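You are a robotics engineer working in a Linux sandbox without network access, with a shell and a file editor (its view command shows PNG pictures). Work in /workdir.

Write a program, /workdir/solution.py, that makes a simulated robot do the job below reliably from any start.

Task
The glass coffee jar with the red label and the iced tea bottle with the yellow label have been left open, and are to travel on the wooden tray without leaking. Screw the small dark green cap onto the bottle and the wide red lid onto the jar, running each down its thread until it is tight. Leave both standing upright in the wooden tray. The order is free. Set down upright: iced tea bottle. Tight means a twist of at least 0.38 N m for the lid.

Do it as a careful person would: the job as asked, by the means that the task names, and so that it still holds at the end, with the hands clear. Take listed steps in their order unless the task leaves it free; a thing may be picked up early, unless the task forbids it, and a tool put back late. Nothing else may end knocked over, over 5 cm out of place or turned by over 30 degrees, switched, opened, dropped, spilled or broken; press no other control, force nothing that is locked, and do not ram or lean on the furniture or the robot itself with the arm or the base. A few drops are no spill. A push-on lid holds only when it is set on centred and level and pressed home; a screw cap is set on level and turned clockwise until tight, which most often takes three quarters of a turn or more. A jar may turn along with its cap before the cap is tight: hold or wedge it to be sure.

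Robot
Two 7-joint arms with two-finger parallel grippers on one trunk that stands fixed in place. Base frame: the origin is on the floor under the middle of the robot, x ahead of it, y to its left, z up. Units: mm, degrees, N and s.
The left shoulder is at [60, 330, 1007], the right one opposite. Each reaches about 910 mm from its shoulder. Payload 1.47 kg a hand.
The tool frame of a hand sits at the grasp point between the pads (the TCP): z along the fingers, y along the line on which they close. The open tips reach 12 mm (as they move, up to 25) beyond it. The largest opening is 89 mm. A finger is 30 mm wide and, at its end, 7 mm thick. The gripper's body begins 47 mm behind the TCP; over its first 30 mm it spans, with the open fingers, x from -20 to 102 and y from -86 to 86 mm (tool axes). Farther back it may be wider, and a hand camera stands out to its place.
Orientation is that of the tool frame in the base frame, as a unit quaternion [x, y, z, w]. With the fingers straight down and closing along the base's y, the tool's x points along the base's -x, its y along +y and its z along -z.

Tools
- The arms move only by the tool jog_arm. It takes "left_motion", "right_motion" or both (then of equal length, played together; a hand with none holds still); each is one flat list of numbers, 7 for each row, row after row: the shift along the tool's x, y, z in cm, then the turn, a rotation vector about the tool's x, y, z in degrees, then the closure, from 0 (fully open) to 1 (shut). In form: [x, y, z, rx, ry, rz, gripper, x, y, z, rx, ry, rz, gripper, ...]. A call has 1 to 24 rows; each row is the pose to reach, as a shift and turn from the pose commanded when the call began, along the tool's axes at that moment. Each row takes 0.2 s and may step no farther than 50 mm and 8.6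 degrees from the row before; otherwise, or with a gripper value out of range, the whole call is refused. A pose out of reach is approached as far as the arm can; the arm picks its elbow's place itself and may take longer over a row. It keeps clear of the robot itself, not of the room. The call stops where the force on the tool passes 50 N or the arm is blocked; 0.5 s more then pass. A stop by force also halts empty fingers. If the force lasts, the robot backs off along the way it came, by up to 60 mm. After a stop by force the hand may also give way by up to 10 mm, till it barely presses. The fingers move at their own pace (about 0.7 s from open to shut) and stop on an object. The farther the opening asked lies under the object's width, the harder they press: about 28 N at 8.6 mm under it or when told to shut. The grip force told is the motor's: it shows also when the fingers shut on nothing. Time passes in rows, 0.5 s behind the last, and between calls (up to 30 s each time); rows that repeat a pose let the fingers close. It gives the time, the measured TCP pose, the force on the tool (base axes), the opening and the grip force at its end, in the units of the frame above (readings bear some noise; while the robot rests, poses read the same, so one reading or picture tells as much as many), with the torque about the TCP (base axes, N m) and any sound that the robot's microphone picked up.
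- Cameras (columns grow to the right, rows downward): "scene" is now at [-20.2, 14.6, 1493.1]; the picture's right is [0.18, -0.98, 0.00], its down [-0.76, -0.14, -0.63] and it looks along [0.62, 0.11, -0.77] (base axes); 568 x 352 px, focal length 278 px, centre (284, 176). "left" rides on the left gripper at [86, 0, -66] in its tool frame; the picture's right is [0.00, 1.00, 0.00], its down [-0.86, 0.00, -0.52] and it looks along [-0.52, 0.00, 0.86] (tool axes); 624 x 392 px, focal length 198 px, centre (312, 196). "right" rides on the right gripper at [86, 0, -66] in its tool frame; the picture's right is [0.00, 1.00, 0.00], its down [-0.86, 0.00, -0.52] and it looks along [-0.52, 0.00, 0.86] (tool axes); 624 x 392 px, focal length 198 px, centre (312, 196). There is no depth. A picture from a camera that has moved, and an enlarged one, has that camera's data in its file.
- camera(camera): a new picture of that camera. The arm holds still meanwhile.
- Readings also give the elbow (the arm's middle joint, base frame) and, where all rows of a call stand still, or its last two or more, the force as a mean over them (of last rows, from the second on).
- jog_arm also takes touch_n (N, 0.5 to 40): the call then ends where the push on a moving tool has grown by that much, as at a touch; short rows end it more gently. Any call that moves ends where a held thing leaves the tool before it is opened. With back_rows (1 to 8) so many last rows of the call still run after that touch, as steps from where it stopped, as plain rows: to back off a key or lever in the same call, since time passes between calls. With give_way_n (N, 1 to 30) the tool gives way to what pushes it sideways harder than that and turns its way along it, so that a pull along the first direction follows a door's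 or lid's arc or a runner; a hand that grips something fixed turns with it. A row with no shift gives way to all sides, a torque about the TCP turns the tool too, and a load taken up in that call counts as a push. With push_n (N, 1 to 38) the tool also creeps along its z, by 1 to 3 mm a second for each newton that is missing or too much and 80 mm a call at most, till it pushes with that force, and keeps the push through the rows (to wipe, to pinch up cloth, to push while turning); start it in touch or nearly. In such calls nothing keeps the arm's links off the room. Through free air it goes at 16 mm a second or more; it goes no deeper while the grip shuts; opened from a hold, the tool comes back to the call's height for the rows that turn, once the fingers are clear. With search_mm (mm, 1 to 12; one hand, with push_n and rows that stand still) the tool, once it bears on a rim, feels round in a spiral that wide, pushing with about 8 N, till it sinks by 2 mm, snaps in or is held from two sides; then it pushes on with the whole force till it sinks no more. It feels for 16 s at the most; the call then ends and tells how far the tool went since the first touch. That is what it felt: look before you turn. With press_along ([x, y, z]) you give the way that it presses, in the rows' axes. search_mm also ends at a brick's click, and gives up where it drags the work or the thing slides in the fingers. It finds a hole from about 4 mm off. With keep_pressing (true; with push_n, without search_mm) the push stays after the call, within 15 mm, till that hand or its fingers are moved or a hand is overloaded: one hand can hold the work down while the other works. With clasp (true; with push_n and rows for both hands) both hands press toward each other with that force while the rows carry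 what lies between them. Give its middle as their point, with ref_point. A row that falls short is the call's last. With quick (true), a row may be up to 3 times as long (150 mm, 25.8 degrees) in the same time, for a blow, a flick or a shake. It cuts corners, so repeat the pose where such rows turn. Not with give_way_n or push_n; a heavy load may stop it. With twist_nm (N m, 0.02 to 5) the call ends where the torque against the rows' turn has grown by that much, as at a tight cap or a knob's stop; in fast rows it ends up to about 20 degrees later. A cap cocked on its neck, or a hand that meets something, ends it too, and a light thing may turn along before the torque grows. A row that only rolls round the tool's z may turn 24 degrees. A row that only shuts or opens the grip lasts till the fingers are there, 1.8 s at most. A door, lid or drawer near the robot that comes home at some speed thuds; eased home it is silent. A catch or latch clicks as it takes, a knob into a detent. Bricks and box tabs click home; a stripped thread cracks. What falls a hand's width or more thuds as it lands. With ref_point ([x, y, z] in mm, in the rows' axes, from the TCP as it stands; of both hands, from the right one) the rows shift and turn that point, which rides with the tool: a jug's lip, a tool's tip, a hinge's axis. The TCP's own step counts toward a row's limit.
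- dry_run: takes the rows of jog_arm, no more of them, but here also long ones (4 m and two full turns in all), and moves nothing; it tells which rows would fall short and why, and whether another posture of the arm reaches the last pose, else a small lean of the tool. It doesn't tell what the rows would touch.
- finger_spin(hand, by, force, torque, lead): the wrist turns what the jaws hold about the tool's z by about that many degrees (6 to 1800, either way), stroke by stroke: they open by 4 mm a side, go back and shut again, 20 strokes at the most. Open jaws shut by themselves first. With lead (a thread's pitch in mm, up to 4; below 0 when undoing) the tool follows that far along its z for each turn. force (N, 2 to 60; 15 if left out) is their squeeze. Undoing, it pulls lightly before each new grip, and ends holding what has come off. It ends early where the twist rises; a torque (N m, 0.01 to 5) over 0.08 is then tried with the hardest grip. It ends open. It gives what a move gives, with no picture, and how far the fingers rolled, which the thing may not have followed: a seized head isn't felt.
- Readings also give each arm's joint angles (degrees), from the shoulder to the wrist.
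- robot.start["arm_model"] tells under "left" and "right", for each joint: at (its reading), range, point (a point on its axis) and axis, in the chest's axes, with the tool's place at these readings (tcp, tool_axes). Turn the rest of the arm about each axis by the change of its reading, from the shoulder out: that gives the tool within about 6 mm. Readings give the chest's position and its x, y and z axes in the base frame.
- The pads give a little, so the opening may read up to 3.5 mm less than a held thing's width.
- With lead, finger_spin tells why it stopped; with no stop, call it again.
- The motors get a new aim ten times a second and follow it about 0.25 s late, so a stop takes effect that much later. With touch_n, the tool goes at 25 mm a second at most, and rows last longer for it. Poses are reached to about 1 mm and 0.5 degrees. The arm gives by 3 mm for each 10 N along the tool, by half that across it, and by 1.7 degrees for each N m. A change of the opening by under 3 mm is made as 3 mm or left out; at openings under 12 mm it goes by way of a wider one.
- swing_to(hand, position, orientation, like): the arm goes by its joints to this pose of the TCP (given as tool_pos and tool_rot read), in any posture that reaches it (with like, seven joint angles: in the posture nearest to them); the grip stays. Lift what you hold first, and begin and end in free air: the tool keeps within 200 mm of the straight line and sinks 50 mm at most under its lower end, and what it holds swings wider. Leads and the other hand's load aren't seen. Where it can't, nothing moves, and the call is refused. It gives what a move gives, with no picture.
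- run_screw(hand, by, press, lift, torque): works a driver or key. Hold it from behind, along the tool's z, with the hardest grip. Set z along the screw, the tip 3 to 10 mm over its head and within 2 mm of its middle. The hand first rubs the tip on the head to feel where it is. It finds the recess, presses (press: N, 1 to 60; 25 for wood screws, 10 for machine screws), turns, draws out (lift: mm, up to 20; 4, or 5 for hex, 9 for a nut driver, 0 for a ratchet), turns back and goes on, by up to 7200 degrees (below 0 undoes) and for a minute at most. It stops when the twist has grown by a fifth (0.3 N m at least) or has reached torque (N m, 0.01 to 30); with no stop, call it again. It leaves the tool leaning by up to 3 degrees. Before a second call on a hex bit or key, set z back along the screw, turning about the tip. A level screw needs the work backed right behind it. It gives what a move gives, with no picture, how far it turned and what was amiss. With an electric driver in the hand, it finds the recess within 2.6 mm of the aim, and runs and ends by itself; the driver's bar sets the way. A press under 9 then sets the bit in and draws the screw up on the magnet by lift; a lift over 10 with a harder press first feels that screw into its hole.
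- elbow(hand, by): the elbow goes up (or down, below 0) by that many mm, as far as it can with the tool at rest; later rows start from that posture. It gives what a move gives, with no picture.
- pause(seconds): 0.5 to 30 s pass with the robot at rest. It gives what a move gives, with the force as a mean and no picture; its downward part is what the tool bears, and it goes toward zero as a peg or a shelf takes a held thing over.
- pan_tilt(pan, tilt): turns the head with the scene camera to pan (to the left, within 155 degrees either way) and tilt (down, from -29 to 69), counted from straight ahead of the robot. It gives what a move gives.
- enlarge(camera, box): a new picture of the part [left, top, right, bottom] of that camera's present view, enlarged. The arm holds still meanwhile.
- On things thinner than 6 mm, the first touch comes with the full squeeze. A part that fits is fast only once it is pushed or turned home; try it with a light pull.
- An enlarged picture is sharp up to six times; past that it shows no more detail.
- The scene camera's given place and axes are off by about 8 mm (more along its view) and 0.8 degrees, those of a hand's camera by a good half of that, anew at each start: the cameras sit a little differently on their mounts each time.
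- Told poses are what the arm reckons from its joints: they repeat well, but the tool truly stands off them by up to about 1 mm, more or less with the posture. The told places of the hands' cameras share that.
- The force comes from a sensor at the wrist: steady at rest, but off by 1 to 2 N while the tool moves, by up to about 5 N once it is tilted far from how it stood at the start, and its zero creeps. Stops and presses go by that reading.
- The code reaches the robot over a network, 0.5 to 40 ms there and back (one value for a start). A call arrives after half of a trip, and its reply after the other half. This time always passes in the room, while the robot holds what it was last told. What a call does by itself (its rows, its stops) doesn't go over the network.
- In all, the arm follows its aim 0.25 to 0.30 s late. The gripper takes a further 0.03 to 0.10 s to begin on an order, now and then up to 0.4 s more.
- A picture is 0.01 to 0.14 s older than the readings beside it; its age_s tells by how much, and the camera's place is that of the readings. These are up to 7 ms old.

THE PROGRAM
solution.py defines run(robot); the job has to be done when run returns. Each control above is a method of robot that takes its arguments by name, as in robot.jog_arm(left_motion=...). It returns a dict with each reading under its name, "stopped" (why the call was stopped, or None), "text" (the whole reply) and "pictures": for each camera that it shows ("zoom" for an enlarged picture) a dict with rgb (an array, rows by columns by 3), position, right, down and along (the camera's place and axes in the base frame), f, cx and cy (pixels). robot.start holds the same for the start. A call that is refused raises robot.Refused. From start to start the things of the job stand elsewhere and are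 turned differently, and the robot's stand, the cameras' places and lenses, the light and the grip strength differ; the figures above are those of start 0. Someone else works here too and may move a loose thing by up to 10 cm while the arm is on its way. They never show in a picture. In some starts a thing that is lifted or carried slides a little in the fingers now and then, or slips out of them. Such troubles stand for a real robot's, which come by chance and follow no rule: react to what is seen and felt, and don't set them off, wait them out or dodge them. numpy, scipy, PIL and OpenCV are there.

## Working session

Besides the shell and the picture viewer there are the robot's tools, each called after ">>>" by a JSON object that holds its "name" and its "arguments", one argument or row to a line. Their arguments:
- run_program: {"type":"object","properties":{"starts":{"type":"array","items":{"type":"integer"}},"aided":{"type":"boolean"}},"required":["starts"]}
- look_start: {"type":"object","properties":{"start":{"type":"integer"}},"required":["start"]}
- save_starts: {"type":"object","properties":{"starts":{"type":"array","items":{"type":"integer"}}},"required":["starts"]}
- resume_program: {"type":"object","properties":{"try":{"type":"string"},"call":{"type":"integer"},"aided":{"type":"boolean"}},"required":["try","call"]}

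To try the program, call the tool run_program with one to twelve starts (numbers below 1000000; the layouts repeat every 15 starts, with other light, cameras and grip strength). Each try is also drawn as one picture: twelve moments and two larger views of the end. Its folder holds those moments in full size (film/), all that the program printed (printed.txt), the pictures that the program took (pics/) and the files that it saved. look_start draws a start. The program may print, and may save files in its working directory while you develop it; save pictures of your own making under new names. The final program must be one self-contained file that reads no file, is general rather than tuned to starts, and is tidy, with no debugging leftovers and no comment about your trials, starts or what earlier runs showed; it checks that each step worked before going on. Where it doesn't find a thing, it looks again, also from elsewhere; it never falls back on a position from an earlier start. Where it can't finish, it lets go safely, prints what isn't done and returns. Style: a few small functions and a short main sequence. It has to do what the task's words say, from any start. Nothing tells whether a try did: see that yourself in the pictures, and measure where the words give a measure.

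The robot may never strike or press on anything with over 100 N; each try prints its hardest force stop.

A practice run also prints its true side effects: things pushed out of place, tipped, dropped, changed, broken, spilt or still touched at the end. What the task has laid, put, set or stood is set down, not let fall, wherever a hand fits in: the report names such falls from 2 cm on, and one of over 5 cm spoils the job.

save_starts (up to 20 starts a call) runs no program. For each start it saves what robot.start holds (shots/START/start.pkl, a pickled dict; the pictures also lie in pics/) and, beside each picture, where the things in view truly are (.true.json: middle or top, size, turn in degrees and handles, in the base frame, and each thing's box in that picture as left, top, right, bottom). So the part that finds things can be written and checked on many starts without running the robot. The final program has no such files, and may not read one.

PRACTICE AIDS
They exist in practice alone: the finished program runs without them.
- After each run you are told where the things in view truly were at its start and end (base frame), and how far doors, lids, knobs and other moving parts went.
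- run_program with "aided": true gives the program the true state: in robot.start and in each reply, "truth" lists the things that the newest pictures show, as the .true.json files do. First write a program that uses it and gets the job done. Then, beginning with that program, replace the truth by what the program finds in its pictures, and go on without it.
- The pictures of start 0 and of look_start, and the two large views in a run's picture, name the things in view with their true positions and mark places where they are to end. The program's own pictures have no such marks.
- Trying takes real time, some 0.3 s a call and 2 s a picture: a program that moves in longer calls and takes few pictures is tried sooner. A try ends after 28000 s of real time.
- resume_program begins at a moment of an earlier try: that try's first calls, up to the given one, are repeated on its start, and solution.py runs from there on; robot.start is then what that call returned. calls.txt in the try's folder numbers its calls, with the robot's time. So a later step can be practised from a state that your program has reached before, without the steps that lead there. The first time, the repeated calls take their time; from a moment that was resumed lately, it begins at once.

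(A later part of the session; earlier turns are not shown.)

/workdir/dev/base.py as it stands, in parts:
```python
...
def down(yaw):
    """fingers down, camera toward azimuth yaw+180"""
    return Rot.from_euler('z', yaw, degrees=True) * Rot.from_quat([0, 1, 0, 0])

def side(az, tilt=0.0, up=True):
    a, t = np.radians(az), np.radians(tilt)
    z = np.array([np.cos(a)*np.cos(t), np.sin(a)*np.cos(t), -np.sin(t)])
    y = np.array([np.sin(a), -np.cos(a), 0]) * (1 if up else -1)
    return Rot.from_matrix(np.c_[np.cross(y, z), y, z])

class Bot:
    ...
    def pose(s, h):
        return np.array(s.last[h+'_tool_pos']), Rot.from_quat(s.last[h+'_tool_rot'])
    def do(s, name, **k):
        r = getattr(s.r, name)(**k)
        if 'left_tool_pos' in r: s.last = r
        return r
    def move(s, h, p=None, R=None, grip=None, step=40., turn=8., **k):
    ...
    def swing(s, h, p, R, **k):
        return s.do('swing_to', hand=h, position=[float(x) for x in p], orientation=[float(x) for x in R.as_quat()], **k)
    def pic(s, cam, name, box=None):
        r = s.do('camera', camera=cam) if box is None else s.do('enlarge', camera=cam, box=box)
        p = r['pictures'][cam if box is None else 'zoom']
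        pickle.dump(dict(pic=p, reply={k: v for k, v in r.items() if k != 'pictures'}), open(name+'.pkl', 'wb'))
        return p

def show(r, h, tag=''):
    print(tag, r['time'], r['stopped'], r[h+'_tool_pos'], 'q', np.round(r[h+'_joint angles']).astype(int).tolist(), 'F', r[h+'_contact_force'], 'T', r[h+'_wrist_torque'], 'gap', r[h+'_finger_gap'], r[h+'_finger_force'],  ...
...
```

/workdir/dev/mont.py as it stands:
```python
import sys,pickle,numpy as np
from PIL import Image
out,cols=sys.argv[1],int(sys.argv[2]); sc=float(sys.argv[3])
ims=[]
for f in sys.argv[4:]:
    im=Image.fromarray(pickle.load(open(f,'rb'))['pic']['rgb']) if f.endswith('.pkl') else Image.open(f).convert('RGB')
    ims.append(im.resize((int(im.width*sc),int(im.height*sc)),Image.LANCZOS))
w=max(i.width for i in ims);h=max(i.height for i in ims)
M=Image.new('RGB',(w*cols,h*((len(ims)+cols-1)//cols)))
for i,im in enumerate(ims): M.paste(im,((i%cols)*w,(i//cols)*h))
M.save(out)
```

```bash
cd /workdir; cat $(ls -d runs/* | tail -1)/printed.txt | cut -c1-200
```

```text
turn0 None [520.4, -113.4, 1120.0] -25.7 F [0.2, -0.3, 4.7] T [-0.16, -0.23, 0.04] L 0.23 []
open None [520.3, -113.3, 1119.9] -25.6 F [-0.1, 0.1, -0.2] T [0.0, -0.02, 0.0] L 0.29 []
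shut None [519.6, -113.4, 1117.7] -103.8 F [0.0, 0.0, -0.1] T [0.01, 0.02, 0.02] L 0.29 []
turn1 None [520.6, -113.0, 1116.8] -24.6 F [-0.2, 0.0, 4.6] T [0.27, 0.14, 0.04] L 0.3 []
open None [520.5, -113.1, 1116.8] -24.7 F [0.1, 0.1, -0.1] T [0.0, 0.01, 0.0] L 0.32 []
shut None [519.9, -113.2, 1113.1] -103.0 F [0.2, -0.3, 0.0] T [0.04, 0.04, -0.01] L 0.36 []
turn2 None [520.2, -113.2, 1112.4] -23.7 F [-0.7, 0.0, 4.4] T [0.23, 0.12, 0.05] L 0.27 []
open None [520.2, -113.4, 1112.4] -23.7 F [0.2, 0.0, -0.2] T [0.01, 0.03, 0.0] L 0.31 []
shut None [520.0, -113.3, 1109.5] -102.1 F [-0.1, -0.1, 0.1] T [0.0, 0.01, -0.01] L 0.31 []
      [('iced', [520.0, -113.0, 1002.0], -157.0, 0), ('lid', [520.0, -113.0, 1099.0], 5.0, 0)]
more None [520.0, -113.3, 1109.5] -100.1 F [0.1, -0.1, 0.0] T [0.02, 0.02, 0.04] L 0.26 []
more None [520.0, -113.3, 1109.5] -98.1 F [-0.2, -0.2, 0.0] T [0.03, -0.02, 0.07] L 0.23 []
more None [520.0, -113.3, 1109.4] -96.2 F [0.0, -0.2, -0.1] T [0.02, 0.02, 0.08] L 0.22 []
more None [519.9, -113.3, 1109.4] -94.2 F [0.0, -0.1, -0.1] T [0.01, 0.01, 0.09] L 0.21 []
more None [519.9, -113.3, 1109.4] -92.4 F [0.6, 0.0, -0.1] T [0.04, 0.03, 0.13] L 0.16 []
more None [520.0, -113.4, 1109.3] -90.4 F [0.2, -0.4, 0.1] T [0.05, 0.05, 0.13] L 0.16 []
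more None [520.0, -113.4, 1109.3] -88.6 F [0.2, -0.2, 0.0] T [0.03, 0.02, 0.16] L 0.14 []
more None [520.0, -113.4, 1109.3] -86.5 F [0.2, -0.2, 0.0] T [0.03, 0.03, 0.19] L 0.12 []
more None [520.0, -113.4, 1109.3] -84.5 F [0.1, -0.3, 0.1] T [0.02, -0.01, 0.2] L 0.08 []
more None [520.1, -113.3, 1109.3] -82.5 F [-0.1, -0.8, 0.0] T [0.04, -0.02, 0.23] L 0.07 []
more None [520.1, -113.3, 1109.2] -80.7 F [0.0, -0.6, 0.0] T [0.01, -0.01, 0.27] L 0.05 []
more None [520.1, -113.4, 1109.2] -79.0 F [-0.1, -0.5, -0.1] T [0.01, -0.03, 0.28] L 0.01 []
more None [520.0, -113.4, 1109.1] -77.0 F [0.2, -0.4, -0.1] T [0.0, 0.0, 0.34] L -0.03 []
more None [520.0, -113.4, 1109.1] -75.0 F [0.3, -0.5, -0.1] T [0.02, -0.01, 0.33] L -0.03 []
more None [520.0, -113.4, 1109.1] -72.8 F [-0.1, -1.2, 0.0] T [-0.01, 0.01, 0.37] L -0.06 []
more None [519.9, -113.4, 1109.0] -70.8 F [0.6, -0.7, -0.1] T [-0.01, 0.11, 0.37] L -0.03 []
more None [519.9, -113.3, 1109.0] -69.1 F [0.3, -1.4, 0.2] T [-0.03, -0.03, 0.5] L -0.19 []
more None [519.7, -113.2, 1109.0] -67.7 F [-0.1, -0.8, 0.1] T [0.03, 0.02, 0.77] L -0.41 []
      [('iced', [520.0, -113.0, 1002.0], -158.0, 0), ('lid', [520.0, -113.0, 1099.0], -27.0, 0)]
back None [520.2, -113.4, 1109.1] -68.5 F [-0.4, -0.4, 0.1] T [-0.04, -0.05, 0.32] L 0.01 []
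back None [520.2, -113.3, 1109.0] -69.6 F [-0.3, 0.2, 0.0] T [0.0, -0.03, -0.17] L 0.51 []
back None [520.3, -113.2, 1109.1] -71.4 F [0.3, 0.3, 0.1] T [0.05, -0.1, -0.35] L 0.72 []
back None [520.6, -113.0, 1109.2] -73.5 F [0.1, 0.2, 0.1] T [0.03, -0.19, -0.36] L 0.72 []
back None [520.3, -113.1, 1109.2] -75.3 F [0.6, 0.4, 0.1] T [0.03, -0.3, -0.35] L 0.73 []
back None [520.2, -113.1, 1109.2] -77.2 F [1.0, 0.0, -0.1] T [0.06, -0.29, -0.35] L 0.74 []
back None [520.2, -113.1, 1109.2] -79.4 F [1.7, 0.3, 0.2] T [-0.01, -0.31, -0.3] L 0.64 []
back None [520.3, -112.8, 1109.2] -81.6 F [1.2, 0.5, 0.1] T [0.17, -0.35, -0.27] L 0.63 []
back None [520.2, -113.0, 1109.2] -83.4 F [1.2, -0.3, 0.2] T [0.04, -0.28, -0.26] L 0.62 []
back None [520.2, -112.6, 1109.3] -85.2 F [1.6, -0.9, 0.2] T [0.09, -0.29, -0.22] L 0.58 []
      [('iced', [520.0, -113.0, 1002.0], -157.0, 0), ('lid', [520.0, -113.0, 1099.0], -9.0, 0)]
```

```bash
cd /workdir; cat runs/006_start1/calls.txt | tail -6; cat > dev/e4.py <<'E'
def run(robot):
    b = Bot(robot); b.grip = {'left': 1., 'right': 1.}
    h = 'right'; R = down(-55); c = np.array([519.7, -112.9, 1135])
    def rows(angles, g=1., lead=0.): return [x for a in angles for x in (0, 0, float(a)*lead/3600, 0, 0, float(a), g)]
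    def rep(tag, r):
        print(tag, r['right_tool_pos'], 'F', r['right_contact_force'], 'T', r['right_wrist_torque'], 'L', r['left_tool_pos'], [l for l in r['text'].split('\n') if l.split(':')[0] not in r and 'allow' not in l and 'stopped' not in l])
    def tr():
        b.do('camera', camera='left'); print('     ', [(t['name'][:4], t['centre'], t['yaw'], t['tilt']) for t in b.last['truth'] if t['name'] in ('lid', 'iced tea bottle')][:2])
    for off in [(0, 1), (0, 2), (0, 3), (0, 4), (2, 0), (3, 0), (0, 6)]:
        for i in range(2): b.move(h, c + [*off, 0], R)
        rep(f'{off} touch', b.move(h, c + [*off, -20], R, step=2, touch_n=4))
        rep('   push', b.do('jog_arm', right_motion=rows([0]*6), push_n=8))
        tr()
        if off in [(0, 4), (0, 6)]:
            rep('   search', b.do('jog_arm', right_motion=rows([0]*2), push_n=8, search_mm=8)); tr()
        p, _ = b.pose(h)
        rep('   up', b.move(h, [*p[:2], 1135], R))
    tr()
E
cat dev/base.py dev/e4.py > solution.py
```

```text
20 29.8 s jog_arm
21 30.8 s jog_arm
22 30.8 s camera
23 30.9 s camera
24 33.6 s jog_arm
25 33.6 s camera
```

>>> {"name": "resume_program", "arguments": {
  "try": "006_start1",
  "call": 23,
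  "aided": true
}}

```text
start 1: the program ran to its end; ended at 91 s after 47 calls; force stops 0; side effects: iced tea is still touched; iced tea/cap is still touched; picture: runs/009_start1/film.png
truly, at the start (base frame, mm): iced tea bottle middle [520.0, -113.0, 1001.0], turned -158.0 degrees; coffee jar middle [502.0, 78.0, 981.0], turned -115.0 degrees; tray top [827.0, -73.0, 909.0], turned 6.0 degrees; lid middle [440.0, -220.0, 907.0], turned -90.0 degrees
truly, at the end (base frame, mm): iced tea bottle middle [520.0, -112.0, 1002.0], turned -156.0 degrees; coffee jar middle [502.0, 78.0, 981.0], turned -115.0 degrees; tray top [827.0, -73.0, 909.0], turned 6.0 degrees; lid middle [517.0, -112.0, 1116.0], turned -114.0 degrees; wooden tray middle [827.0, -73.0, 931.0], turned 6.0 degrees
0, 3) touch [519.9, -109.8, 1129.6] F [0.1, -0.1, 0.3] T [0.02, 0.04, 0.0] L [519.5, -112.9, 998.2] []
   push [520.1, -110.1, 1129.6] F [-1.0, 0.0, 8.5] T [-0.05, 0.21, -0.01] L [519.5, -113.0, 998.1] []
      [('iced', [520.0, -113.0, 1002.0], -157.0, 0), ('lid', [520.0, -110.0, 1111.0], -115.0, 1)]
   up [520.2, -110.2, 1129.5] F [0.2, 0.1, 0.1] T [0.0, 0.03, 0.01] L [519.5, -112.8, 998.2] []
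(0, 4) touch [519.2, -109.3, 1129.4] F [-0.1, -0.1, 0.5] T [0.04, -0.02, 0.0] L [519.5, -112.9, 998.2] []
   push [519.2, -109.5, 1129.4] F [0.3, 0.0, 6.2] T [-0.03, 0.11, 0.01] L [519.5, -113.0, 998.1] []
      [('iced', [520.0, -113.0, 1002.0], -157.0, 0), ('lid', [519.0, -110.0, 1110.0], -115.0, 0)]
   search [518.2, -111.8, 1121.1] F [1.1, -0.2, 0.3] T [0.04, 0.02, -0.02] L [519.3, -112.7, 998.2] []
      [('iced', [519.0, -113.0, 1002.0], -157.0, 1), ('lid', [519.0, -112.0, 1102.0], -115.0, 1)]
   up [518.2, -111.7, 1135.3] F [-0.1, -0.1, -0.1] T [0.03, -0.01, -0.01] L [519.2, -112.5, 997.7] []
(2, 0) touch [521.5, -112.9, 1129.8] F [0.0, 0.0, 0.3] T [0.01, 0.01, 0.01] L [519.3, -112.7, 997.7] []
   push [521.7, -113.1, 1129.7] F [-0.8, -0.5, 8.3] T [0.06, 0.16, 0.01] L [519.3, -112.8, 997.7] []
      [('iced', [519.0, -113.0, 1002.0], -157.0, 0), ('lid', [522.0, -113.0, 1111.0], -114.0, 1)]
   up [521.9, -113.0, 1130.4] F [0.0, -0.1, 0.0] T [0.02, 0.0, 0.0] L [519.3, -112.7, 997.8] []
(3, 0) touch [522.9, -112.8, 1129.8] F [0.0, 0.0, 0.4] T [0.01, 0.02, 0.0] L [519.3, -112.7, 997.7] []
   push [522.4, -113.1, 1129.8] F [0.8, 0.1, 7.7] T [-0.03, 0.16, 0.0] L [519.1, -112.8, 997.7] []
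      [('iced', [519.0, -113.0, 1002.0], -157.0, 0), ('lid', [523.0, -113.0, 1111.0], -114.0, 1)]
   up [522.4, -113.0, 1129.8] F [-0.3, 0.1, 0.6] T [0.02, 0.0, 0.0] L [519.4, -112.7, 997.7] []
(0, 6) touch [519.8, -106.6, 1129.6] F [0.1, 0.1, 0.3] T [-0.01, 0.04, 0.0] L [519.3, -112.7, 997.7] []
   push [520.0, -106.9, 1129.6] F [-0.4, 0.0, 8.1] T [-0.09, 0.18, 0.01] L [519.4, -112.8, 997.7] []
      [('iced', [520.0, -113.0, 1002.0], -157.0, 0), ('lid', [520.0, -107.0, 1111.0], -115.0, 0)]
   search [516.6, -111.8, 1121.3] F [1.1, -0.3, 0.6] T [0.03, 0.01, -0.04] L [518.7, -113.0, 997.7] []
      [('iced', [519.0, -113.0, 1002.0], -156.0, 1), ('lid', [517.0, -112.0, 1102.0], -114.0, 1)]
   up [516.1, -110.8, 1135.0] F [0.4, 0.1, 0.1] T [-0.01, 0.05, 0.0] L [519.6, -112.6, 997.1] []
      [('iced', [520.0, -112.0, 1002.0], -156.0, 0), ('lid', [517.0, -111.0, 1116.0], -114.0, 1)]
```

```bash
cd /workdir; cat $(ls -d runs/* | tail -1)/printed.txt | cut -c1-300 | head -22
```

```text
(0, 1) touch [519.5, -112.5, 1121.0] F [0.3, 0.1, -0.2] T [-0.06, -0.03, 0.0] L [519.4, -113.1, 998.4] []
   push [519.8, -112.8, 1121.0] F [-0.8, -0.3, 8.1] T [-0.14, 0.12, -0.03] L [519.6, -113.2, 998.4] []
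      [('iced', [520.0, -113.0, 1002.0], -157.0, 0), ('lid', [520.0, -113.0, 1102.0], -115.0, 0)]
   up [518.9, -112.3, 1131.4] F [-0.1, -0.4, 0.0] T [0.05, -0.02, -0.01] L [518.7, -113.7, 998.2] []
(0, 2) touch [519.2, -110.4, 1129.5] F [-0.1, -0.2, 0.5] T [0.02, 0.0, 0.0] L [519.5, -112.8, 998.2] []
   push [519.4, -110.8, 1129.4] F [-0.4, -0.3, 6.6] T [-0.08, 0.09, 0.0] L [519.5, -113.0, 998.1] []
      [('iced', [520.0, -113.0, 1002.0], -157.0, 0), ('lid', [520.0, -111.0, 1110.0], -115.0, 1)]
   up [519.6, -110.8, 1130.5] F [0.0, -0.1, -0.1] T [0.03, 0.0, 0.0] L [519.5, -112.9, 998.2] []
(0, 3) touch [519.9, -109.8, 1129.6] F [0.1, -0.1, 0.3] T [0.02, 0.04, 0.0] L [519.5, -112.9, 998.2] []
   push [520.1, -110.1, 1129.6] F [-1.0, 0.0, 8.5] T [-0.05, 0.21, -0.01] L [519.5, -113.0, 998.1] []
      [('iced', [520.0, -113.0, 1002.0], -157.0, 0), ('lid', [520.0, -110.0, 1111.0], -115.0, 1)]
   up [520.2, -110.2, 1129.5] F [0.2, 0.1, 0.1] T [0.0, 0.03, 0.01] L [519.5, -112.8, 998.2] []
(0, 4) touch [519.2, -109.3, 1129.4] F [-0.1, -0.1, 0.5] T [0.04, -0.02, 0.0] L [519.5, -112.9, 998.2] []
   push [519.2, -109.5, 1129.4] F [0.3, 0.0, 6.2] T [-0.03, 0.11, 0.01] L [519.5, -113.0, 998.1] []
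      [('iced', [520.0, -113.0, 1002.0], -157.0, 0), ('lid', [519.0, -110.0, 1110.0], -115.0, 0)]
   search [518.2, -111.8, 1121.1] F [1.1, -0.2, 0.3] T [0.04, 0.02, -0.02] L [519.3, -112.7, 998.2] []
      [('iced', [519.0, -113.0, 1002.0], -157.0, 1), ('lid', [519.0, -112.0, 1102.0], -115.0, 1)]
   up [518.2, -111.7, 1135.3] F [-0.1, -0.1, -0.1] T [0.03, -0.01, -0.01] L [519.2, -112.5, 997.7] []
(2, 0) touch [521.5, -112.9, 1129.8] F [0.0, 0.0, 0.3] T [0.01, 0.01, 0.01] L [519.3, -112.7, 997.7] []
   push [521.7, -113.1, 1129.7] F [-0.8, -0.5, 8.3] T [0.06, 0.16, 0.01] L [519.3, -112.8, 997.7] []
      [('iced', [519.0, -113.0, 1002.0], -157.0, 0), ('lid', [522.0, -113.0, 1111.0], -114.0, 1)]
   up [521.9, -113.0, 1130.4] F [0.0, -0.1, 0.0] T [0.02, 0.0, 0.0] L [519.3, -112.7, 997.8] []
```

```bash
cd /workdir; cat > dev/e2.py <<'E'
def run(robot):
    b = Bot(robot)
    def rows(angles, g=1., lead=0.): return [x for a in angles for x in (0, 0, float(a)*lead/3600, 0, 0, float(a), g)]
    def rep(tag, r):
        print(tag, r['stopped'], r['left_tool_pos'], round(r['left_joint angles'][6], 1), 'F', r['left_contact_force'], 'T', r['left_wrist_torque'], 'H', r['right_wrist_torque'][2], r['left_finger_gap'], [l for l in r['text'].split('\n') if l.split(':')[0] not in r and 'allow' not in l and 'stopped' not in l])
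    def tr():
        b.do('camera', camera='right'); print('     ', [(t['name'][:4], t['centre'], t['yaw'], t['tilt']) for t in b.last['truth'] if t['name'] in ('lid', 'coffee jar') and t['size'][0] > 50][:2])
    b.move('right', [330, -330, 1250], down(0))
    b.move('left', [330, 330, 1250], down(0))
    cap = np.array([539, 220]); bot = np.array([502, 78])
    R = down(60)
    show(b.move('left', [*cap[:2], 1150], R, grip=0), 'left')
    b.pic('left', 'lid0')
    show(b.move('left', [*cap[:2], 960], R), 'left')
    b.pic('left', 'lid1')
    show(b.move('left', [*cap[:2], 923], R), 'left')
    show(b.move('left', grip=1), 'left', 'shut')
    show(b.move('left', [*cap[:2], 1000], R), 'left')
    b.pic('left', 'held')
    show(b.move('left', [*cap[:2], 1200], R), 'left')
    R = down(10+220)
    show(b.move('left', [480, 250, 1200], down(150)), 'left')
    show(b.move('left', [480, 250, 1200], R), 'left')
    show(b.swing('right', [480, -100, 1250], side(20), like=[36, -24, 4, 127, -121, 23, 125]), 'right')
    S = side(10); a = S.apply([0, 0, 1]); g = np.array([*bot[:2], 997])
    show(b.move('right', g - 110*a + [0, 0, 200], S), 'right')
    show(b.move('right', g - 110*a, S), 'right')
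    b.pic('right', 'pre')
    show(b.move('right', g, S, step=20), 'right')
    show(b.move('right', g, S, step=20), 'right')
    b.pic('right', 'at')
    show(b.move('right', grip=1), 'right', 'shut')
    b.pic('right', 'shut'); tr()
    show(b.move('left', [*bot[:2], 1200], R), 'left')
    show(b.move('left', [*bot[:2], 1095], R), 'left')
    show(b.move('left', [*bot[:2], 1095], R), 'left')
    b.pic('right', 'above'); b.pic('left', 'above_r'); tr()
    show(b.move('left', [*bot[:2], 1055], R, step=3, touch_n=4), 'left', 'touch')
    b.pic('right', 'on'); tr()
    for k in range(8):
        r = b.do('jog_arm', left_motion=rows(np.arange(1, 21)*4), push_n=5, twist_nm=0.15)
        rep(f'turn{k}', r); tr()
        stop = r['stopped']
        p, _ = b.pose('left')
        r = b.do('jog_arm', left_motion=rows([0], 1-76/89))
        b.move('left', p, R, grip=1-76/89)
        b.move('left', p, R, grip=1-76/89)
        rep('shut', b.do('jog_arm', left_motion=rows([0], 1))); b.grip['left'] = 1
        if stop: break
    for k in range(25):
        r = b.do('jog_arm', left_motion=rows([1, 2, 2, 2], lead=4))
        rep('more', r)
        if r['left_wrist_torque'][2] > 0.8: break
    tr(); b.pic('right', 'tight')
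E
cat dev/base.py dev/e2.py > solution.py
```

```text
(no output)
```

>>> {"name": "run_program", "arguments": {
  "starts": [1],
  "aided": true
}}

```text
start 1: the program ran to its end; ended at 110 s after 77 calls; force stops 0; side effects: coffee jar is still touched; coffee jar/cap is still touched; picture: runs/010_start1/film.png
truly, at the start (base frame, mm): iced tea bottle middle [520.0, -113.0, 1001.0], turned -158.0 degrees; coffee jar middle [502.0, 78.0, 981.0], turned -115.0 degrees; tray top [827.0, -73.0, 909.0], turned 6.0 degrees; lid middle [440.0, -220.0, 907.0], turned -90.0 degrees
truly, at the end (base frame, mm): iced tea bottle middle [520.0, -113.0, 1001.0], turned -158.0 degrees; coffee jar middle [501.0, 77.0, 982.0], turned -128.0 degrees; tray top [827.0, -73.0, 909.0], turned 6.0 degrees; lid middle [501.0, 78.0, 1054.0], turned 143.0 degrees; sponge middle [650.0, 360.0, 916.0]; wooden tray middle [827.0, -73.0, 931.0], turned 6.0 degrees
truly, parts that move: spray bottle trigger turns from 0 (shut) to 20 (open) degrees: -0 at the start, -0 to -0 on the way, -0 at the end
F [-0.7, 0.7, 4.8] T [0.33, 0.09, 0.06] H -0.09 64.8 []
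      [('coff', [502.0, 78.0, 982.0], -116.0, 0), ('lid', [502.0, 78.0, 1054.0], -160.0, 0)]
shut None [502.4, 78.2, 1065.8] 79.9 F [0.2, 0.6, 0.1] T [0.0, 0.07, -0.01] H 0.06 64.8 []
turn3 stopped in row 7 (left hand): the torque grew by the amount asked; the commanded pose is now the measured one [502.4, 78.1, 1065.6] 58.3 F [-0.3, 1.2, 0.9] T [0.0, 0.05, -0.17] H 0.19 64.8 []
      [('coff', [502.0, 78.0, 982.0], -115.0, 0), ('lid', [502.0, 78.0, 1054.0], 179.0, 0)]
shut None [502.5, 77.8, 1065.7] 79.8 F [0.4, 0.8, 2.2] T [-0.04, -0.02, -0.02] H 0.04 64.8 []
more None [502.5, 77.9, 1065.7] 78.3 F [0.2, 0.3, 0.8] T [-0.03, 0.09, 0.24] H -0.24 64.8 []
more None [502.5, 77.8, 1065.7] 76.2 F [1.1, -0.8, 0.0] T [0.01, 0.1, 0.26] H -0.26 64.8 []
more None [502.4, 77.8, 1065.6] 74.4 F [-0.4, 0.0, 0.2] T [-0.06, -0.12, 0.3] H -0.25 64.8 []
more None [502.5, 77.7, 1065.6] 72.7 F [0.8, -0.8, 0.3] T [0.04, 0.06, 0.34] H -0.33 64.8 []
more None [502.5, 77.7, 1065.5] 70.8 F [-0.1, -0.2, 0.9] T [0.04, 0.13, 0.42] H -0.4 64.8 []
more None [502.5, 77.7, 1065.5] 68.8 F [-0.5, 0.1, 0.6] T [0.02, 0.0, 0.47] H -0.45 64.8 []
more None [502.5, 77.7, 1065.5] 66.8 F [-0.2, 0.0, 0.4] T [-0.05, -0.09, 0.47] H -0.41 64.8 []
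more None [502.5, 77.6, 1065.4] 64.9 F [-0.1, -0.5, 0.3] T [0.0, -0.07, 0.54] H -0.5 64.8 []
more None [502.5, 77.6, 1065.4] 63.1 F [-0.3, -0.5, 0.2] T [-0.01, -0.11, 0.57] H -0.53 64.8 []
more None [502.5, 77.6, 1065.3] 61.0 F [-0.3, -0.2, 0.2] T [-0.08, -0.02, 0.62] H -0.57 64.8 []
more None [502.5, 77.5, 1065.3] 59.2 F [-0.1, -0.3, 0.2] T [-0.02, 0.01, 0.69] H -0.64 64.8 []
more None [502.6, 77.5, 1065.3] 57.3 F [0.3, -0.7, 0.3] T [-0.03, 0.05, 0.66] H -0.66 64.8 []
more None [502.6, 77.6, 1065.2] 55.2 F [0.2, -1.4, 0.5] T [-0.05, 0.07, 0.68] H -0.66 64.8 []
more None [502.5, 77.6, 1065.2] 53.1 F [-0.8, -0.4, 0.5] T [0.0, 0.02, 0.63] H -0.53 64.8 []
more None [502.5, 77.6, 1065.2] 51.1 F [-2.2, -1.1, 0.5] T [-0.03, 0.05, 0.53] H -0.49 64.8 []
more None [502.3, 77.3, 1065.2] 48.8 F [-2.3, -0.9, 0.3] T [-0.08, -0.03, 0.43] H -0.4 64.8 []
more None [502.6, 77.8, 1065.5] 46.5 F [-0.7, -0.6, 0.4] T [-0.06, 0.0, 0.4] H -0.35 64.8 []
more None [502.5, 77.6, 1065.4] 45.6 F [-0.5, -1.1, 0.6] T [-0.1, 0.0, 0.8] H -0.79 64.8 []
more None [502.1, 77.7, 1065.4] 43.8 F [-0.7, -2.9, 0.1] T [-0.08, -0.04, 1.06] H -1.03 64.8 []
      [('coff', [501.0, 77.0, 982.0], -128.0, 0), ('lid', [501.0, 78.0, 1054.0], 143.0, 0)]
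```

```bash
cd /workdir; d=$(ls -d runs/* | tail -1); cat $d/printed.txt | cut -c1-220 | head -48; cd $d; python3 ../../dev/mont.py /workdir/v.png 2 1 lid1.pkl held.pkl pre.pkl at.pkl above.pkl above_r.pkl on.pkl tight.pkl
```

```text
 5.3 None [538.9, 219.5, 1151.4] q [28, 6, -16, 80, 1, 94, -108] F [0.2, 0.3, 0.5] T [-0.04, 0.02, 0.0] gap 88.9 0.3 []
 6.9 None [538.8, 220.6, 959.1] q [27, 5, -14, 113, 1, 63, -108] F [-0.1, 0.1, 0.1] T [-0.02, -0.01, 0.0] gap 88.9 0.0 []
 7.8 None [538.0, 219.5, 922.9] q [26, 7, -14, 116, 2, 57, -109] F [-0.3, 0.4, -0.2] T [-0.06, -0.03, 0.01] gap 88.9 0.0 []
shut 9.5 None [538.7, 219.7, 923.4] q [26, 7, -14, 116, 2, 57, -109] F [0.7, 0.2, 2.5] T [-0.01, 0.0, -0.02] gap 64.8 27.7 []
 10.4 None [538.1, 219.9, 998.9] q [26, 3, -13, 108, 1, 69, -108] F [0.0, 0.5, -0.7] T [-0.08, 0.0, 0.0] gap 64.8 27.3 []
 12.2 None [538.8, 219.4, 1199.8] q [24, 10, -13, 66, 2, 104, -108] F [0.2, 0.3, -0.3] T [-0.04, 0.03, 0.0] gap 64.8 27.3 []
 15.2 None [479.8, 249.9, 1200.5] q [25, -4, -13, 82, -1, 102, -19] F [0.5, 0.3, -0.4] T [-0.05, 0.08, 0.0] gap 64.8 27.6 []
 18.0 None [480.0, 250.1, 1200.4] q [21, -4, -9, 83, -1, 101, 61] F [0.1, 0.4, 0.2] T [-0.06, 0.01, 0.0] gap 64.8 27.4 []
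 24.2 None [480.3, -99.8, 1249.4] q [38, -35, -9, 134, -134, 15, 129] F [1.0, 0.0, 0.3] T [-0.01, 0.04, 0.04] gap 88.9 0.1 []
 26.5 None [393.6, 58.4, 1199.0] q [38, -22, 26, 133, -98, 52, 119] F [1.0, -0.1, 0.0] T [-0.01, 0.0, 0.04] gap 88.9 0.0 []
 28.3 None [393.3, 59.8, 996.8] q [38, 3, 35, 143, -114, 76, 148] F [0.9, 0.0, -0.2] T [0.0, -0.02, 0.02] gap 88.9 0.0 []
 31.1 None [502.0, 78.6, 996.1] q [31, 14, 28, 130, -128, 70, 146] F [1.1, 0.0, 0.1] T [0.0, 0.01, 0.03] gap 88.9 0.1 []
 31.9 None [501.9, 77.4, 996.9] q [31, 14, 28, 130, -128, 70, 147] F [0.8, -0.1, 0.0] T [0.0, -0.02, 0.03] gap 88.9 0.0 []
shut 33.8 None [501.8, 77.6, 996.8] q [31, 14, 28, 130, -128, 70, 147] F [0.7, -0.3, 0.5] T [-0.05, 0.13, 0.05] gap 79.1 27.8 []
      [('coff', [502.0, 78.0, 982.0], -115.0, 0), ('lid', [480.0, 250.0, 1190.0], 80.0, 0)]
 35.5 None [502.5, 78.4, 1199.8] q [30, 15, 0, 59, 0, 106, 80] F [0.4, 0.8, 0.3] T [-0.11, 0.07, 0.0] gap 64.8 28.0 []
 36.8 None [502.1, 77.8, 1094.5] q [30, 6, 0, 88, 0, 85, 80] F [0.2, 0.2, -0.3] T [-0.03, 0.02, 0.0] gap 64.8 28.0 []
 37.5 None [502.3, 77.7, 1094.8] q [30, 6, 0, 88, 0, 85, 80] F [0.2, 0.2, -0.1] T [-0.03, 0.03, 0.0] gap 64.8 27.4 []
      [('coff', [502.0, 78.0, 982.0], -115.0, 0), ('lid', [502.0, 78.0, 1084.0], 80.0, 0)]
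touch 40.4 stopped in row 11 (left hand): the force on the tool changed by as much as was asked; the commanded pose now lies on the row's line, as far along as the tool got [501.7, 78.1, 1067.0] q [30, 6, 0, 94, 0, 81, 8
      [('coff', [502.0, 78.0, 982.0], -115.0, 0), ('lid', [502.0, 78.0, 1057.0], 80.0, 0)]
turn0 None [502.3, 78.3, 1066.4] 0.2 F [-1.8, -0.4, 4.8] T [0.22, -0.18, 0.03] H 0.01 64.8 []
      [('coff', [502.0, 78.0, 982.0], -115.0, 0), ('lid', [502.0, 79.0, 1056.0], 0.0, 0)]
shut None [502.4, 78.4, 1067.1] 79.6 F [-0.8, 0.5, 2.4] T [-0.01, 0.01, 0.01] H 0.01 64.4 []
turn1 None [502.5, 77.4, 1066.4] -0.1 F [0.1, -0.4, 5.0] T [-0.03, 0.07, 0.03] H 0.02 64.4 []
      [('coff', [502.0, 78.0, 982.0], -115.0, 0), ('lid', [502.0, 78.0, 1055.0], -80.0, 0)]
shut None [501.9, 78.2, 1066.5] 79.7 F [0.8, 0.4, 0.2] T [-0.02, 0.36, -0.02] H 0.07 64.4 []
turn2 None [502.2, 77.7, 1065.7] 0.7 F [-0.7, 0.7, 4.8] T [0.33, 0.09, 0.06] H -0.09 64.8 []
      [('coff', [502.0, 78.0, 982.0], -116.0, 0), ('lid', [502.0, 78.0, 1054.0], -160.0, 0)]
shut None [502.4, 78.2, 1065.8] 79.9 F [0.2, 0.6, 0.1] T [0.0, 0.07, -0.01] H 0.06 64.8 []
turn3 stopped in row 7 (left hand): the torque grew by the amount asked; the commanded pose is now the measured one [502.4, 78.1, 1065.6] 58.3 F [-0.3, 1.2, 0.9] T [0.0, 0.05, -0.17] H 0.19 64.8 []
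      [('coff', [502.0, 78.0, 982.0], -115.0, 0), ('lid', [502.0, 78.0, 1054.0], 179.0, 0)]
shut None [502.5, 77.8, 1065.7] 79.8 F [0.4, 0.8, 2.2] T [-0.04, -0.02, -0.02] H 0.04 64.8 []
more None [502.5, 77.9, 1065.7] 78.3 F [0.2, 0.3, 0.8] T [-0.03, 0.09, 0.24] H -0.24 64.8 []
more None [502.5, 77.8, 1065.7] 76.2 F [1.1, -0.8, 0.0] T [0.01, 0.1, 0.26] H -0.26 64.8 []
more None [502.4, 77.8, 1065.6] 74.4 F [-0.4, 0.0, 0.2] T [-0.06, -0.12, 0.3] H -0.25 64.8 []
more None [502.5, 77.7, 1065.6] 72.7 F [0.8, -0.8, 0.3] T [0.04, 0.06, 0.34] H -0.33 64.8 []
more None [502.5, 77.7, 1065.5] 70.8 F [-0.1, -0.2, 0.9] T [0.04, 0.13, 0.42] H -0.4 64.8 []
more None [502.5, 77.7, 1065.5] 68.8 F [-0.5, 0.1, 0.6] T [0.02, 0.0, 0.47] H -0.45 64.8 []
more None [502.5, 77.7, 1065.5] 66.8 F [-0.2, 0.0, 0.4] T [-0.05, -0.09, 0.47] H -0.41 64.8 []
more None [502.5, 77.6, 1065.4] 64.9 F [-0.1, -0.5, 0.3] T [0.0, -0.07, 0.54] H -0.5 64.8 []
more None [502.5, 77.6, 1065.4] 63.1 F [-0.3, -0.5, 0.2] T [-0.01, -0.11, 0.57] H -0.53 64.8 []
more None [502.5, 77.6, 1065.3] 61.0 F [-0.3, -0.2, 0.2] T [-0.08, -0.02, 0.62] H -0.57 64.8 []
more None [502.5, 77.5, 1065.3] 59.2 F [-0.1, -0.3, 0.2] T [-0.02, 0.01, 0.69] H -0.64 64.8 []
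more None [502.6, 77.5, 1065.3] 57.3 F [0.3, -0.7, 0.3] T [-0.03, 0.05, 0.66] H -0.66 64.8 []
more None [502.6, 77.6, 1065.2] 55.2 F [0.2, -1.4, 0.5] T [-0.05, 0.07, 0.68] H -0.66 64.8 []
more None [502.5, 77.6, 1065.2] 53.1 F [-0.8, -0.4, 0.5] T [0.0, 0.02, 0.63] H -0.53 64.8 []
more None [502.5, 77.6, 1065.2] 51.1 F [-2.2, -1.1, 0.5] T [-0.03, 0.05, 0.53] H -0.49 64.8 []
```

View /workdir/v.png

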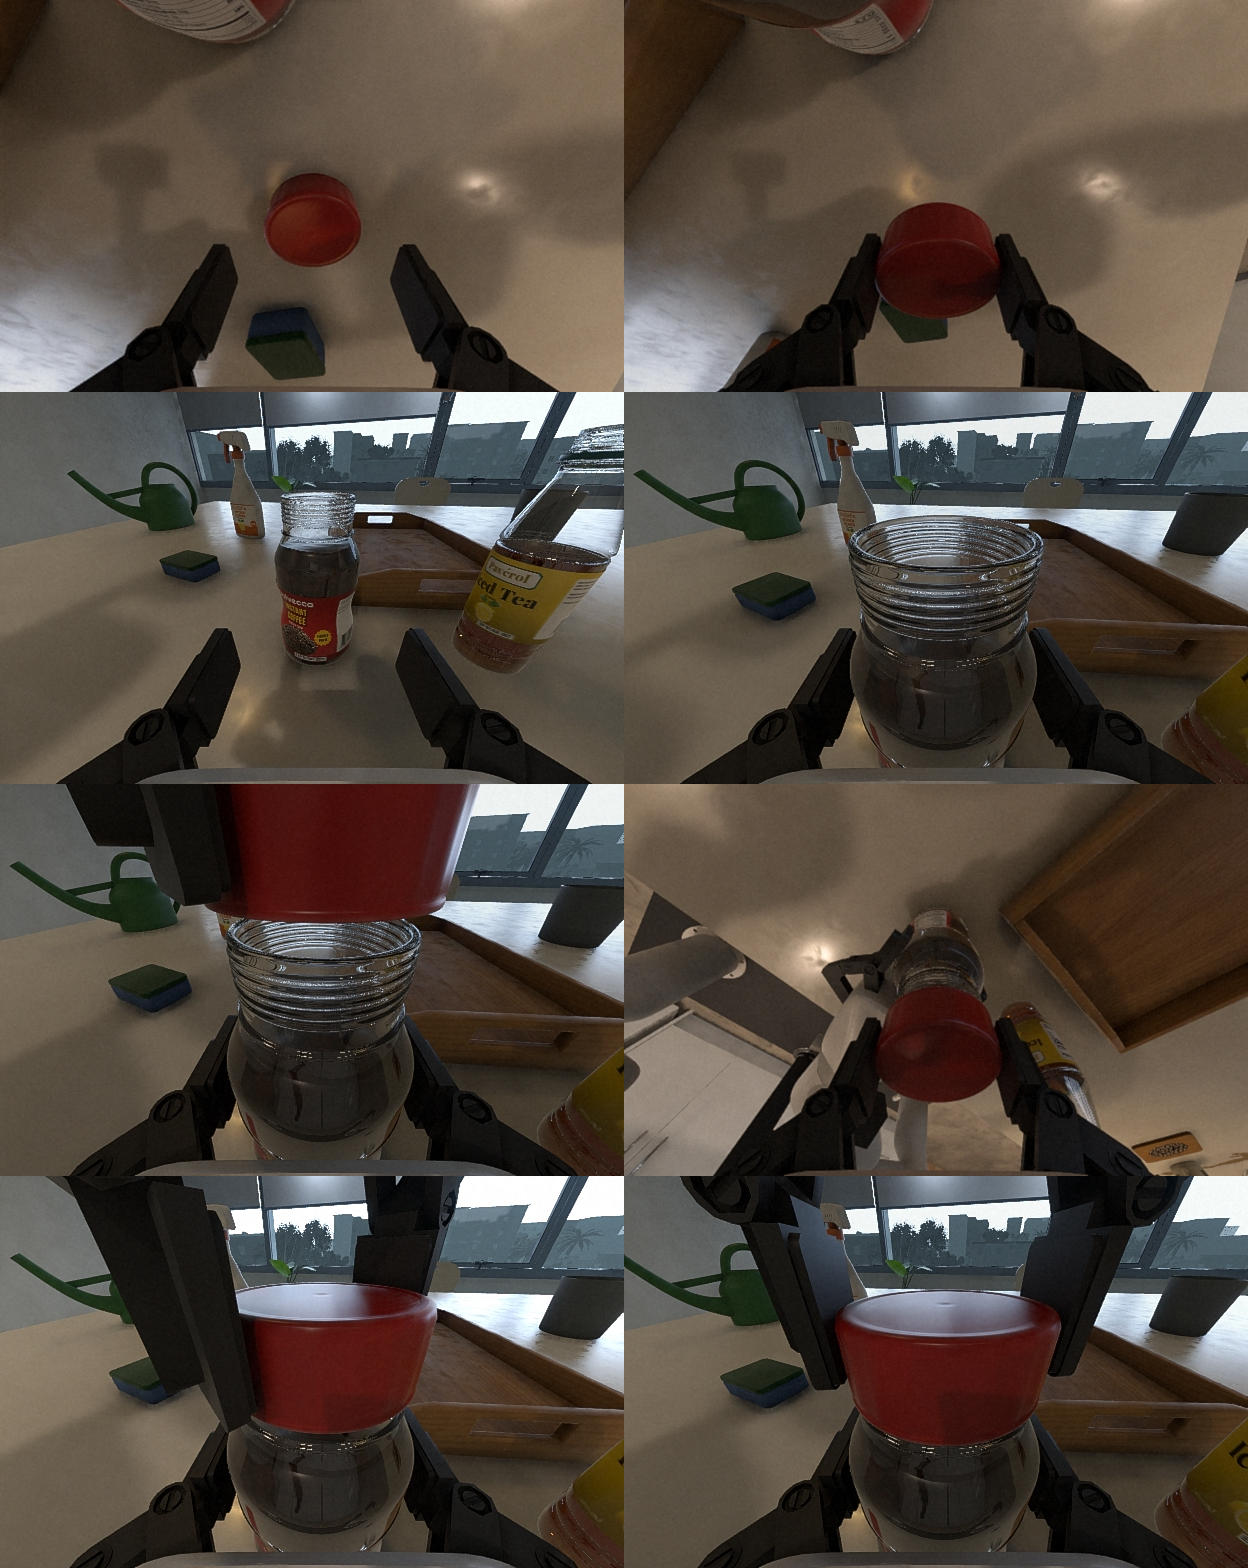

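```bash
cd /workdir; cat > dev/aided.py <<'E'
import pickle
from collections import namedtuple
import numpy as np
from scipy.spatial.transform import Rotation

TABLE = 900.
Job = namedtuple('Job', 'name radius height grip_at cap_radius cap_height seat torque top holder')
BOTTLE = Job('iced tea bottle', 33., 203., 100., 20.5, 15., 194.5, .5, 'right', 'left')
JAR = Job('coffee jar', 40., 163., 97., 33., 26., 143.6, .55, 'left', 'right')
UP = np.array([0, 0, 1.])
N = [0]; SEEN = {}

class Trouble(Exception): pass

def heading(az): return np.array([np.cos(np.radians(az)), np.sin(np.radians(az)), 0])
def aim(az, tilt):
    return Rotation.from_euler('ZY', [az, tilt], degrees=True) * Rotation.from_matrix([[0, 0, 1], [0, -1, 0], [1, 0, 0]])
def at(xy, h): return np.array([xy[0], xy[1], TABLE + h])
def tip(gap): return np.sqrt(55**2 - (gap / 2 - 9)**2) - 30

class Hand:
    def __init__(s, robot, name):
        s.robot, s.name, s.sign = robot, name, 1 if name == 'left' else -1
        s.az, s.tilt, s.closure = -180. * s.sign, 90., 0.
        s.shoulder = np.array([60, 330. * s.sign]); s.reply = robot.start
    def read(s, k): return np.array(s.reply[f'{s.name}_{k}'])
    pos = property(lambda s: s.read('tool_pos'))
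    rot = property(lambda s: Rotation.from_quat(s.read('tool_rot')))
    def radial(s, xy):
        d = xy[:2] - s.shoulder
        return np.degrees(np.arctan2(d[1], d[0]))
    def jog(s, rows, **k):
        s.reply = r = s.robot.jog_arm(**{s.name + '_motion': [float(v) for row in rows for v in (*row, s.closure)]}, **k)
        extra = [l for l in r['text'].split('\n') if l.split(':')[0] not in r and 'allow' not in l and 'as was asked' not in l and 'amount asked' not in l]
        if extra: print('  !', r['time'], s.name, extra)
        return r['stopped']
    def move(s, pos=None, az=None, tilt=None, step=40., **k):
        a = np.r_[s.pos, s.az, s.tilt]
        b = np.r_[s.pos if pos is None else pos, s.az if az is None else az, s.tilt if tilt is None else tilt]
        n = int(max(np.linalg.norm((b - a)[:3]) / step, np.linalg.norm((b - a)[3:]) / 7)) + 1
        path = np.linspace(a, b, n + 1)[1:]
        s.az, s.tilt = b[3:]
        for i in range(0, n, 24):
            back, p = s.rot.inv(), s.pos
            stop = s.jog([np.r_[back.apply(w[:3] - p) / 10, (back * aim(*w[3:])).as_rotvec(degrees=True)] for w in path[i:i + 24]], **k)
            if stop:
                if k: return stop
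                raise Trouble(stop)
        if not k and np.linalg.norm(s.pos - b[:3]) > 8: print('  short', s.name, s.pos, b, s.read('joint angles'))
    def place(s, pos, az=None, tilt=None, step=40.):
        for _ in range(4):
            s.move(pos, az, tilt, step)
            if np.linalg.norm(s.pos - pos) < .6: return
    def grip(s, gap):
        s.closure = 1 - gap / 89; s.jog([np.zeros(6)])
        return float(s.read('finger_gap'))
    def swing(s, pos, az, tilt, like):
        s.reply = s.robot.swing_to(hand=s.name, position=list(map(float, pos)), orientation=aim(az, tilt).as_quat().tolist(), like=like)
        s.az, s.tilt = az, tilt
    def park(s): s.move([400, 380 * s.sign, 1250], -10 * s.sign, 60)
    def look(s, tag): return look(s.robot, s.name, tag)

def look(robot, cam, tag, box=None):
    r = robot.camera(camera=cam) if box is None else robot.enlarge(camera=cam, box=box)
    N[0] += 1
    pickle.dump(dict(pic=r['pictures'][cam if box is None else 'zoom'], cam=cam, reply={k: v for k, v in r.items() if k != 'pictures'}), open(f'd{N[0]:03d}_{tag}.pkl', 'wb'))
    for t in r['truth']:
        key = t['name'] + (str(t['size'][0] > 52) if t['name'] == 'lid' else '')
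        c = np.array(t.get('centre', t.get('top')))
        if key in SEEN and np.linalg.norm(SEEN[key]['c'][:2] - c[:2]) > 4 and not (key[:3] == 'lid' and c[2] > 930) and not tag.endswith(('over', 'placed')):
            print('  MOVED', key, SEEN[key]['c'], '->', c, 'between', SEEN[key]['tag'], 'and', tag)
        SEEN[key] = dict(t, c=c, tag=tag)
    return r
def cap_of(job): return SEEN['lid' + str(job is JAR)]

def clearance(discs, origin, az, others):
    f, l = heading(az)[:2], heading(az + 90)[:2]
    return min(np.linalg.norm(origin[:2] + x * f + y * s * l - c[:2]) - r - R for x, y, r in discs for s in (1, -1) for c, R in others)
def vessels(): return [(SEEN[j.name]['c'], j.radius) for j in (BOTTLE, JAR)]

def pick(job, hand, t):
    gap = min(89, 2 * job.cap_radius + 24)
    discs = [(0, 20, 36), (0, gap / 2 + 30, 12), (60, 0, 10), (95, 0, 18)]
    for _ in range(4):
        c = cap_of(job)['c']; r = hand.radial(c)
        az = max(r + np.arange(-150, 151, 10), key=lambda a: min(clearance(discs, c, a, vessels()), 45) - .03 * abs(a - r))
        print(' pick', c, az, clearance(discs, c, az, vessels()))
        hand.closure = 1 - gap / 89
        hand.move(at(c, 270), az, 90); hand.look(t + 'caphigh')
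        if np.linalg.norm(cap_of(job)['c'] - c) > 5: continue
        hand.move(at(c, 70)); hand.look(t + 'caplow')
        if np.linalg.norm(cap_of(job)['c'] - c) < 5:
            depth = tip(2 * job.cap_radius) + 3
            hand.place(at(c, depth)); hand.look(t + 'capat'); depth = hand.pos[2] - TABLE
            g = hand.grip(0)
            hand.move(at(c, 60)); hand.look(t + 'caplift'); held(job, hand, 'lift')
            hand.move(at(c, 270)); hand.look(t + 'capheld'); held(job, hand, 'up')
            if hand.read('finger_gap') > 2 * job.cap_radius - 5: return depth
            print('  LOST')
        hand.move(at(c, 270))
    raise Trouble('no cap')
def held(job, hand, tag):
    c = cap_of(job); print('   held', tag, np.round(hand.rot.inv().apply(c['c'] - hand.pos), 1), 'tilt', c['tilt'], 'gap', hand.read('finger_gap'))

def hold(job, hand, t):
    other = JAR if job is BOTTLE else BOTTLE
    discs = [(0, 52, 14), (-30, 62, 14), (-60, 74, 14), (-85, 25, 38), (-130, 20, 38), (-180, 10, 45), (-250, 0, 60)]
    hand.swing([480, 100 * hand.sign, 1250], -20 * hand.sign, 0, [36, -24, 4, 127, -121, 23, 125])
    for _ in range(4):
        c = SEEN[job.name]['c']; r = hand.radial(c)
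        obst = [(SEEN[other.name]['c'], other.radius)]
        room = lambda a: min(clearance(discs, c - b * heading(a), a, obst) for b in (0, 50, 100))
        az = max(r + hand.sign * np.arange(15, 76, 5), key=lambda a: min(room(a), 35) - .2 * abs((a - r) * hand.sign - 35))
        print(' hold', c, az, room(az))
        g = at(c, job.grip_at); a = heading(az)
        hand.move(at(c, 280) - 100 * a, az); hand.look(t + 'vhigh')
        if np.linalg.norm(SEEN[job.name]['c'] - c) > 5: continue
        hand.move(g - 100 * a); hand.look(t + 'vpre'); print('   q', hand.read('joint angles'), hand.read('elbow'))
        if np.linalg.norm(SEEN[job.name]['c'] - c) < 5:
            hand.place(g - 55 * a); hand.look(t + 'vnear')
            if np.linalg.norm(SEEN[job.name]['c'] - c) < 5:
                hand.place(g, step=15); hand.look(t + 'vat')
                print('   gap', hand.grip(0), hand.read('joint angles')); hand.look(t + 'vshut')
                return c
        hand.move(at(c, 280) - 100 * a)
    raise Trouble('no hold')

def turn(hand, angle, step, **k):
    n = int(np.ceil(angle / step))
    stop = hand.jog([(0, 0, 0 if k.get('push_n') else a * 4 / 3600, 0, 0, a) for a in np.linspace(0, angle, n + 1)[1:]] + [(0, 0, 0, 0, 0, angle)] * k.pop('rest', 0), **k)
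    x = hand.rot.apply([1, 0, 0]); hand.az += (np.degrees(np.arctan2(x[1], x[0])) - hand.az + 180) % 360 - 180
    return stop

def screw(job, top, holder, c, depth, t):
    start = holder.az + 40
    top.move(at(c, 270), start); top.look(t + 'nhigh'); held(job, top, 'over')
    top.place(at(c, job.height + depth + 6)); top.look(t + 'ntop'); holder.look(t + 'nside'); held(job, top, 'near')
    top.move(at(c, job.seat + depth - 6), step=3, touch_n=4)
    print('   seat', top.pos[2] - TABLE - depth - job.seat)
    holder.look(t + 'seated')
    def regrip():
        z = top.pos[2]; top.grip(2 * job.cap_radius + 12); top.place([c[0], c[1], z], start); top.grip(0)
    for k in range(7):
        stop = turn(top, 80, 4, push_n=5, twist_nm=.15)
        print('   turn', round(start - top.az), round(top.pos[2] - TABLE - depth - job.seat, 1), top.read('wrist_torque')[2])
        regrip()
        if stop: break
    tq = []
    for k in range(30):
        turn(top, 3, 1.5, rest=2); tq.append(float(top.read('wrist_torque')[2]))
        if tq[-1] > job.torque: break
    print('   tight', tq, SEEN[job.name]['yaw'])
    top.grip(min(89, 2 * job.cap_radius + 24)); holder.look(t + 'tight')
    top.move(at(c, 270))
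    holder.grip(89); holder.move(holder.pos - 100 * heading(holder.az), step=20); holder.look(t + 'vafter')
    holder.move(holder.pos + 200 * UP)
    top.park()
    holder.move([480, 100 * holder.sign, 1250], -20 * holder.sign)
    holder.swing([400, 380 * holder.sign, 1250], -10 * holder.sign, 60, [20, -35, -10, 100, 0, 70, 0])

def carry(job, hand, holder, t):
    look(hand.robot, 'scene', t + 'scene2', [124, 40, 444, 240]); hand.look(t + 'park2')
    c = SEEN[job.name]['c']; tray = SEEN['tray']
    axes = [(heading(tray['yaw']), 428), (heading(tray['yaw'] + 90), 278)]
    (u, lu), (v, lv) = sorted(axes, key=lambda a: -abs(a[0][1]))
    u = u * np.sign(u[1]) * hand.sign; v = v * np.sign(v[0])
    spot = tray['c'] + u * min(lu / 4, 85) - v * (lv / 2 - 90)
    az = hand.radial(c); h = job.seat - 3 + job.cap_height / 2
    g = at(c, h) - 6 * aim(az, 45).apply([0, 0, 1])
    hand.move(g + 110 * UP - 50 * heading(az), az, 45); hand.look(t + 'chigh')
    c2 = SEEN[job.name]['c']; g[:2] += (c2 - c)[:2]
    hand.move(g + 50 * UP - 50 * heading(az)); hand.look(t + 'cnear')
    hand.place(g, step=20); hand.look(t + 'cat'); f0 = hand.read('contact_force')
    print(' carry gap', hand.grip(0), hand.read('joint angles'))
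    def state(tag):
        hand.look(t + tag); v = SEEN[job.name]
        print('   ', tag, np.round(v['c'] - hand.pos, 1), v['tilt'], hand.read('finger_gap'), np.round(hand.read('contact_force') - f0, 1), hand.read('joint angles'))
    hand.move(g + 85 * UP, step=20); state('clift')
    az = hand.radial(spot); g2 = at(spot, h + 9) - 6 * aim(az, 45).apply([0, 0, 1])
    hand.move(g2 + 76 * UP, az, step=25); state('over'); look(hand.robot, 'scene', t + 'sceneover', [124, 40, 444, 240]); holder.look(t + 'otherover')
    hand.move(g2 + 15 * UP, step=20)
    print('   ', hand.move(g2 - 10 * UP, step=3, touch_n=3), hand.pos - g2)
    hand.grip(min(89, 2 * job.cap_radius + 24))
    hand.move(hand.pos + 60 * UP - 40 * heading(az), step=20); hand.look(t + 'placed')
    hand.move(hand.pos + 80 * UP - 100 * heading(az)); hand.grip(89); hand.park()

def run(robot):
    hands = {n: Hand(robot, n) for n in ('left', 'right')}
    for h in hands.values():
        h.move([330, 300 * h.sign, 1270]); h.park(); print(h.read('joint angles'))
    robot.pan_tilt(pan=0, tilt=48)
    for job in (BOTTLE, JAR):
        t = job.name[0] + '_'
        look(robot, 'scene', t + 'full'); look(robot, 'scene', t + 'scene', [124, 60, 444, 260])
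        for h in hands.values(): h.look(t + 'park')
        top, holder = hands[job.top], hands[job.holder]
        depth = pick(job, top, t)
        c = hold(job, holder, t)
        screw(job, top, holder, c, depth, t)
        carry(job, top, holder, t)
    look(robot, 'scene', 'end', [124, 40, 444, 240])
E
cp dev/aided.py solution.py
```

```text
(no output)
```

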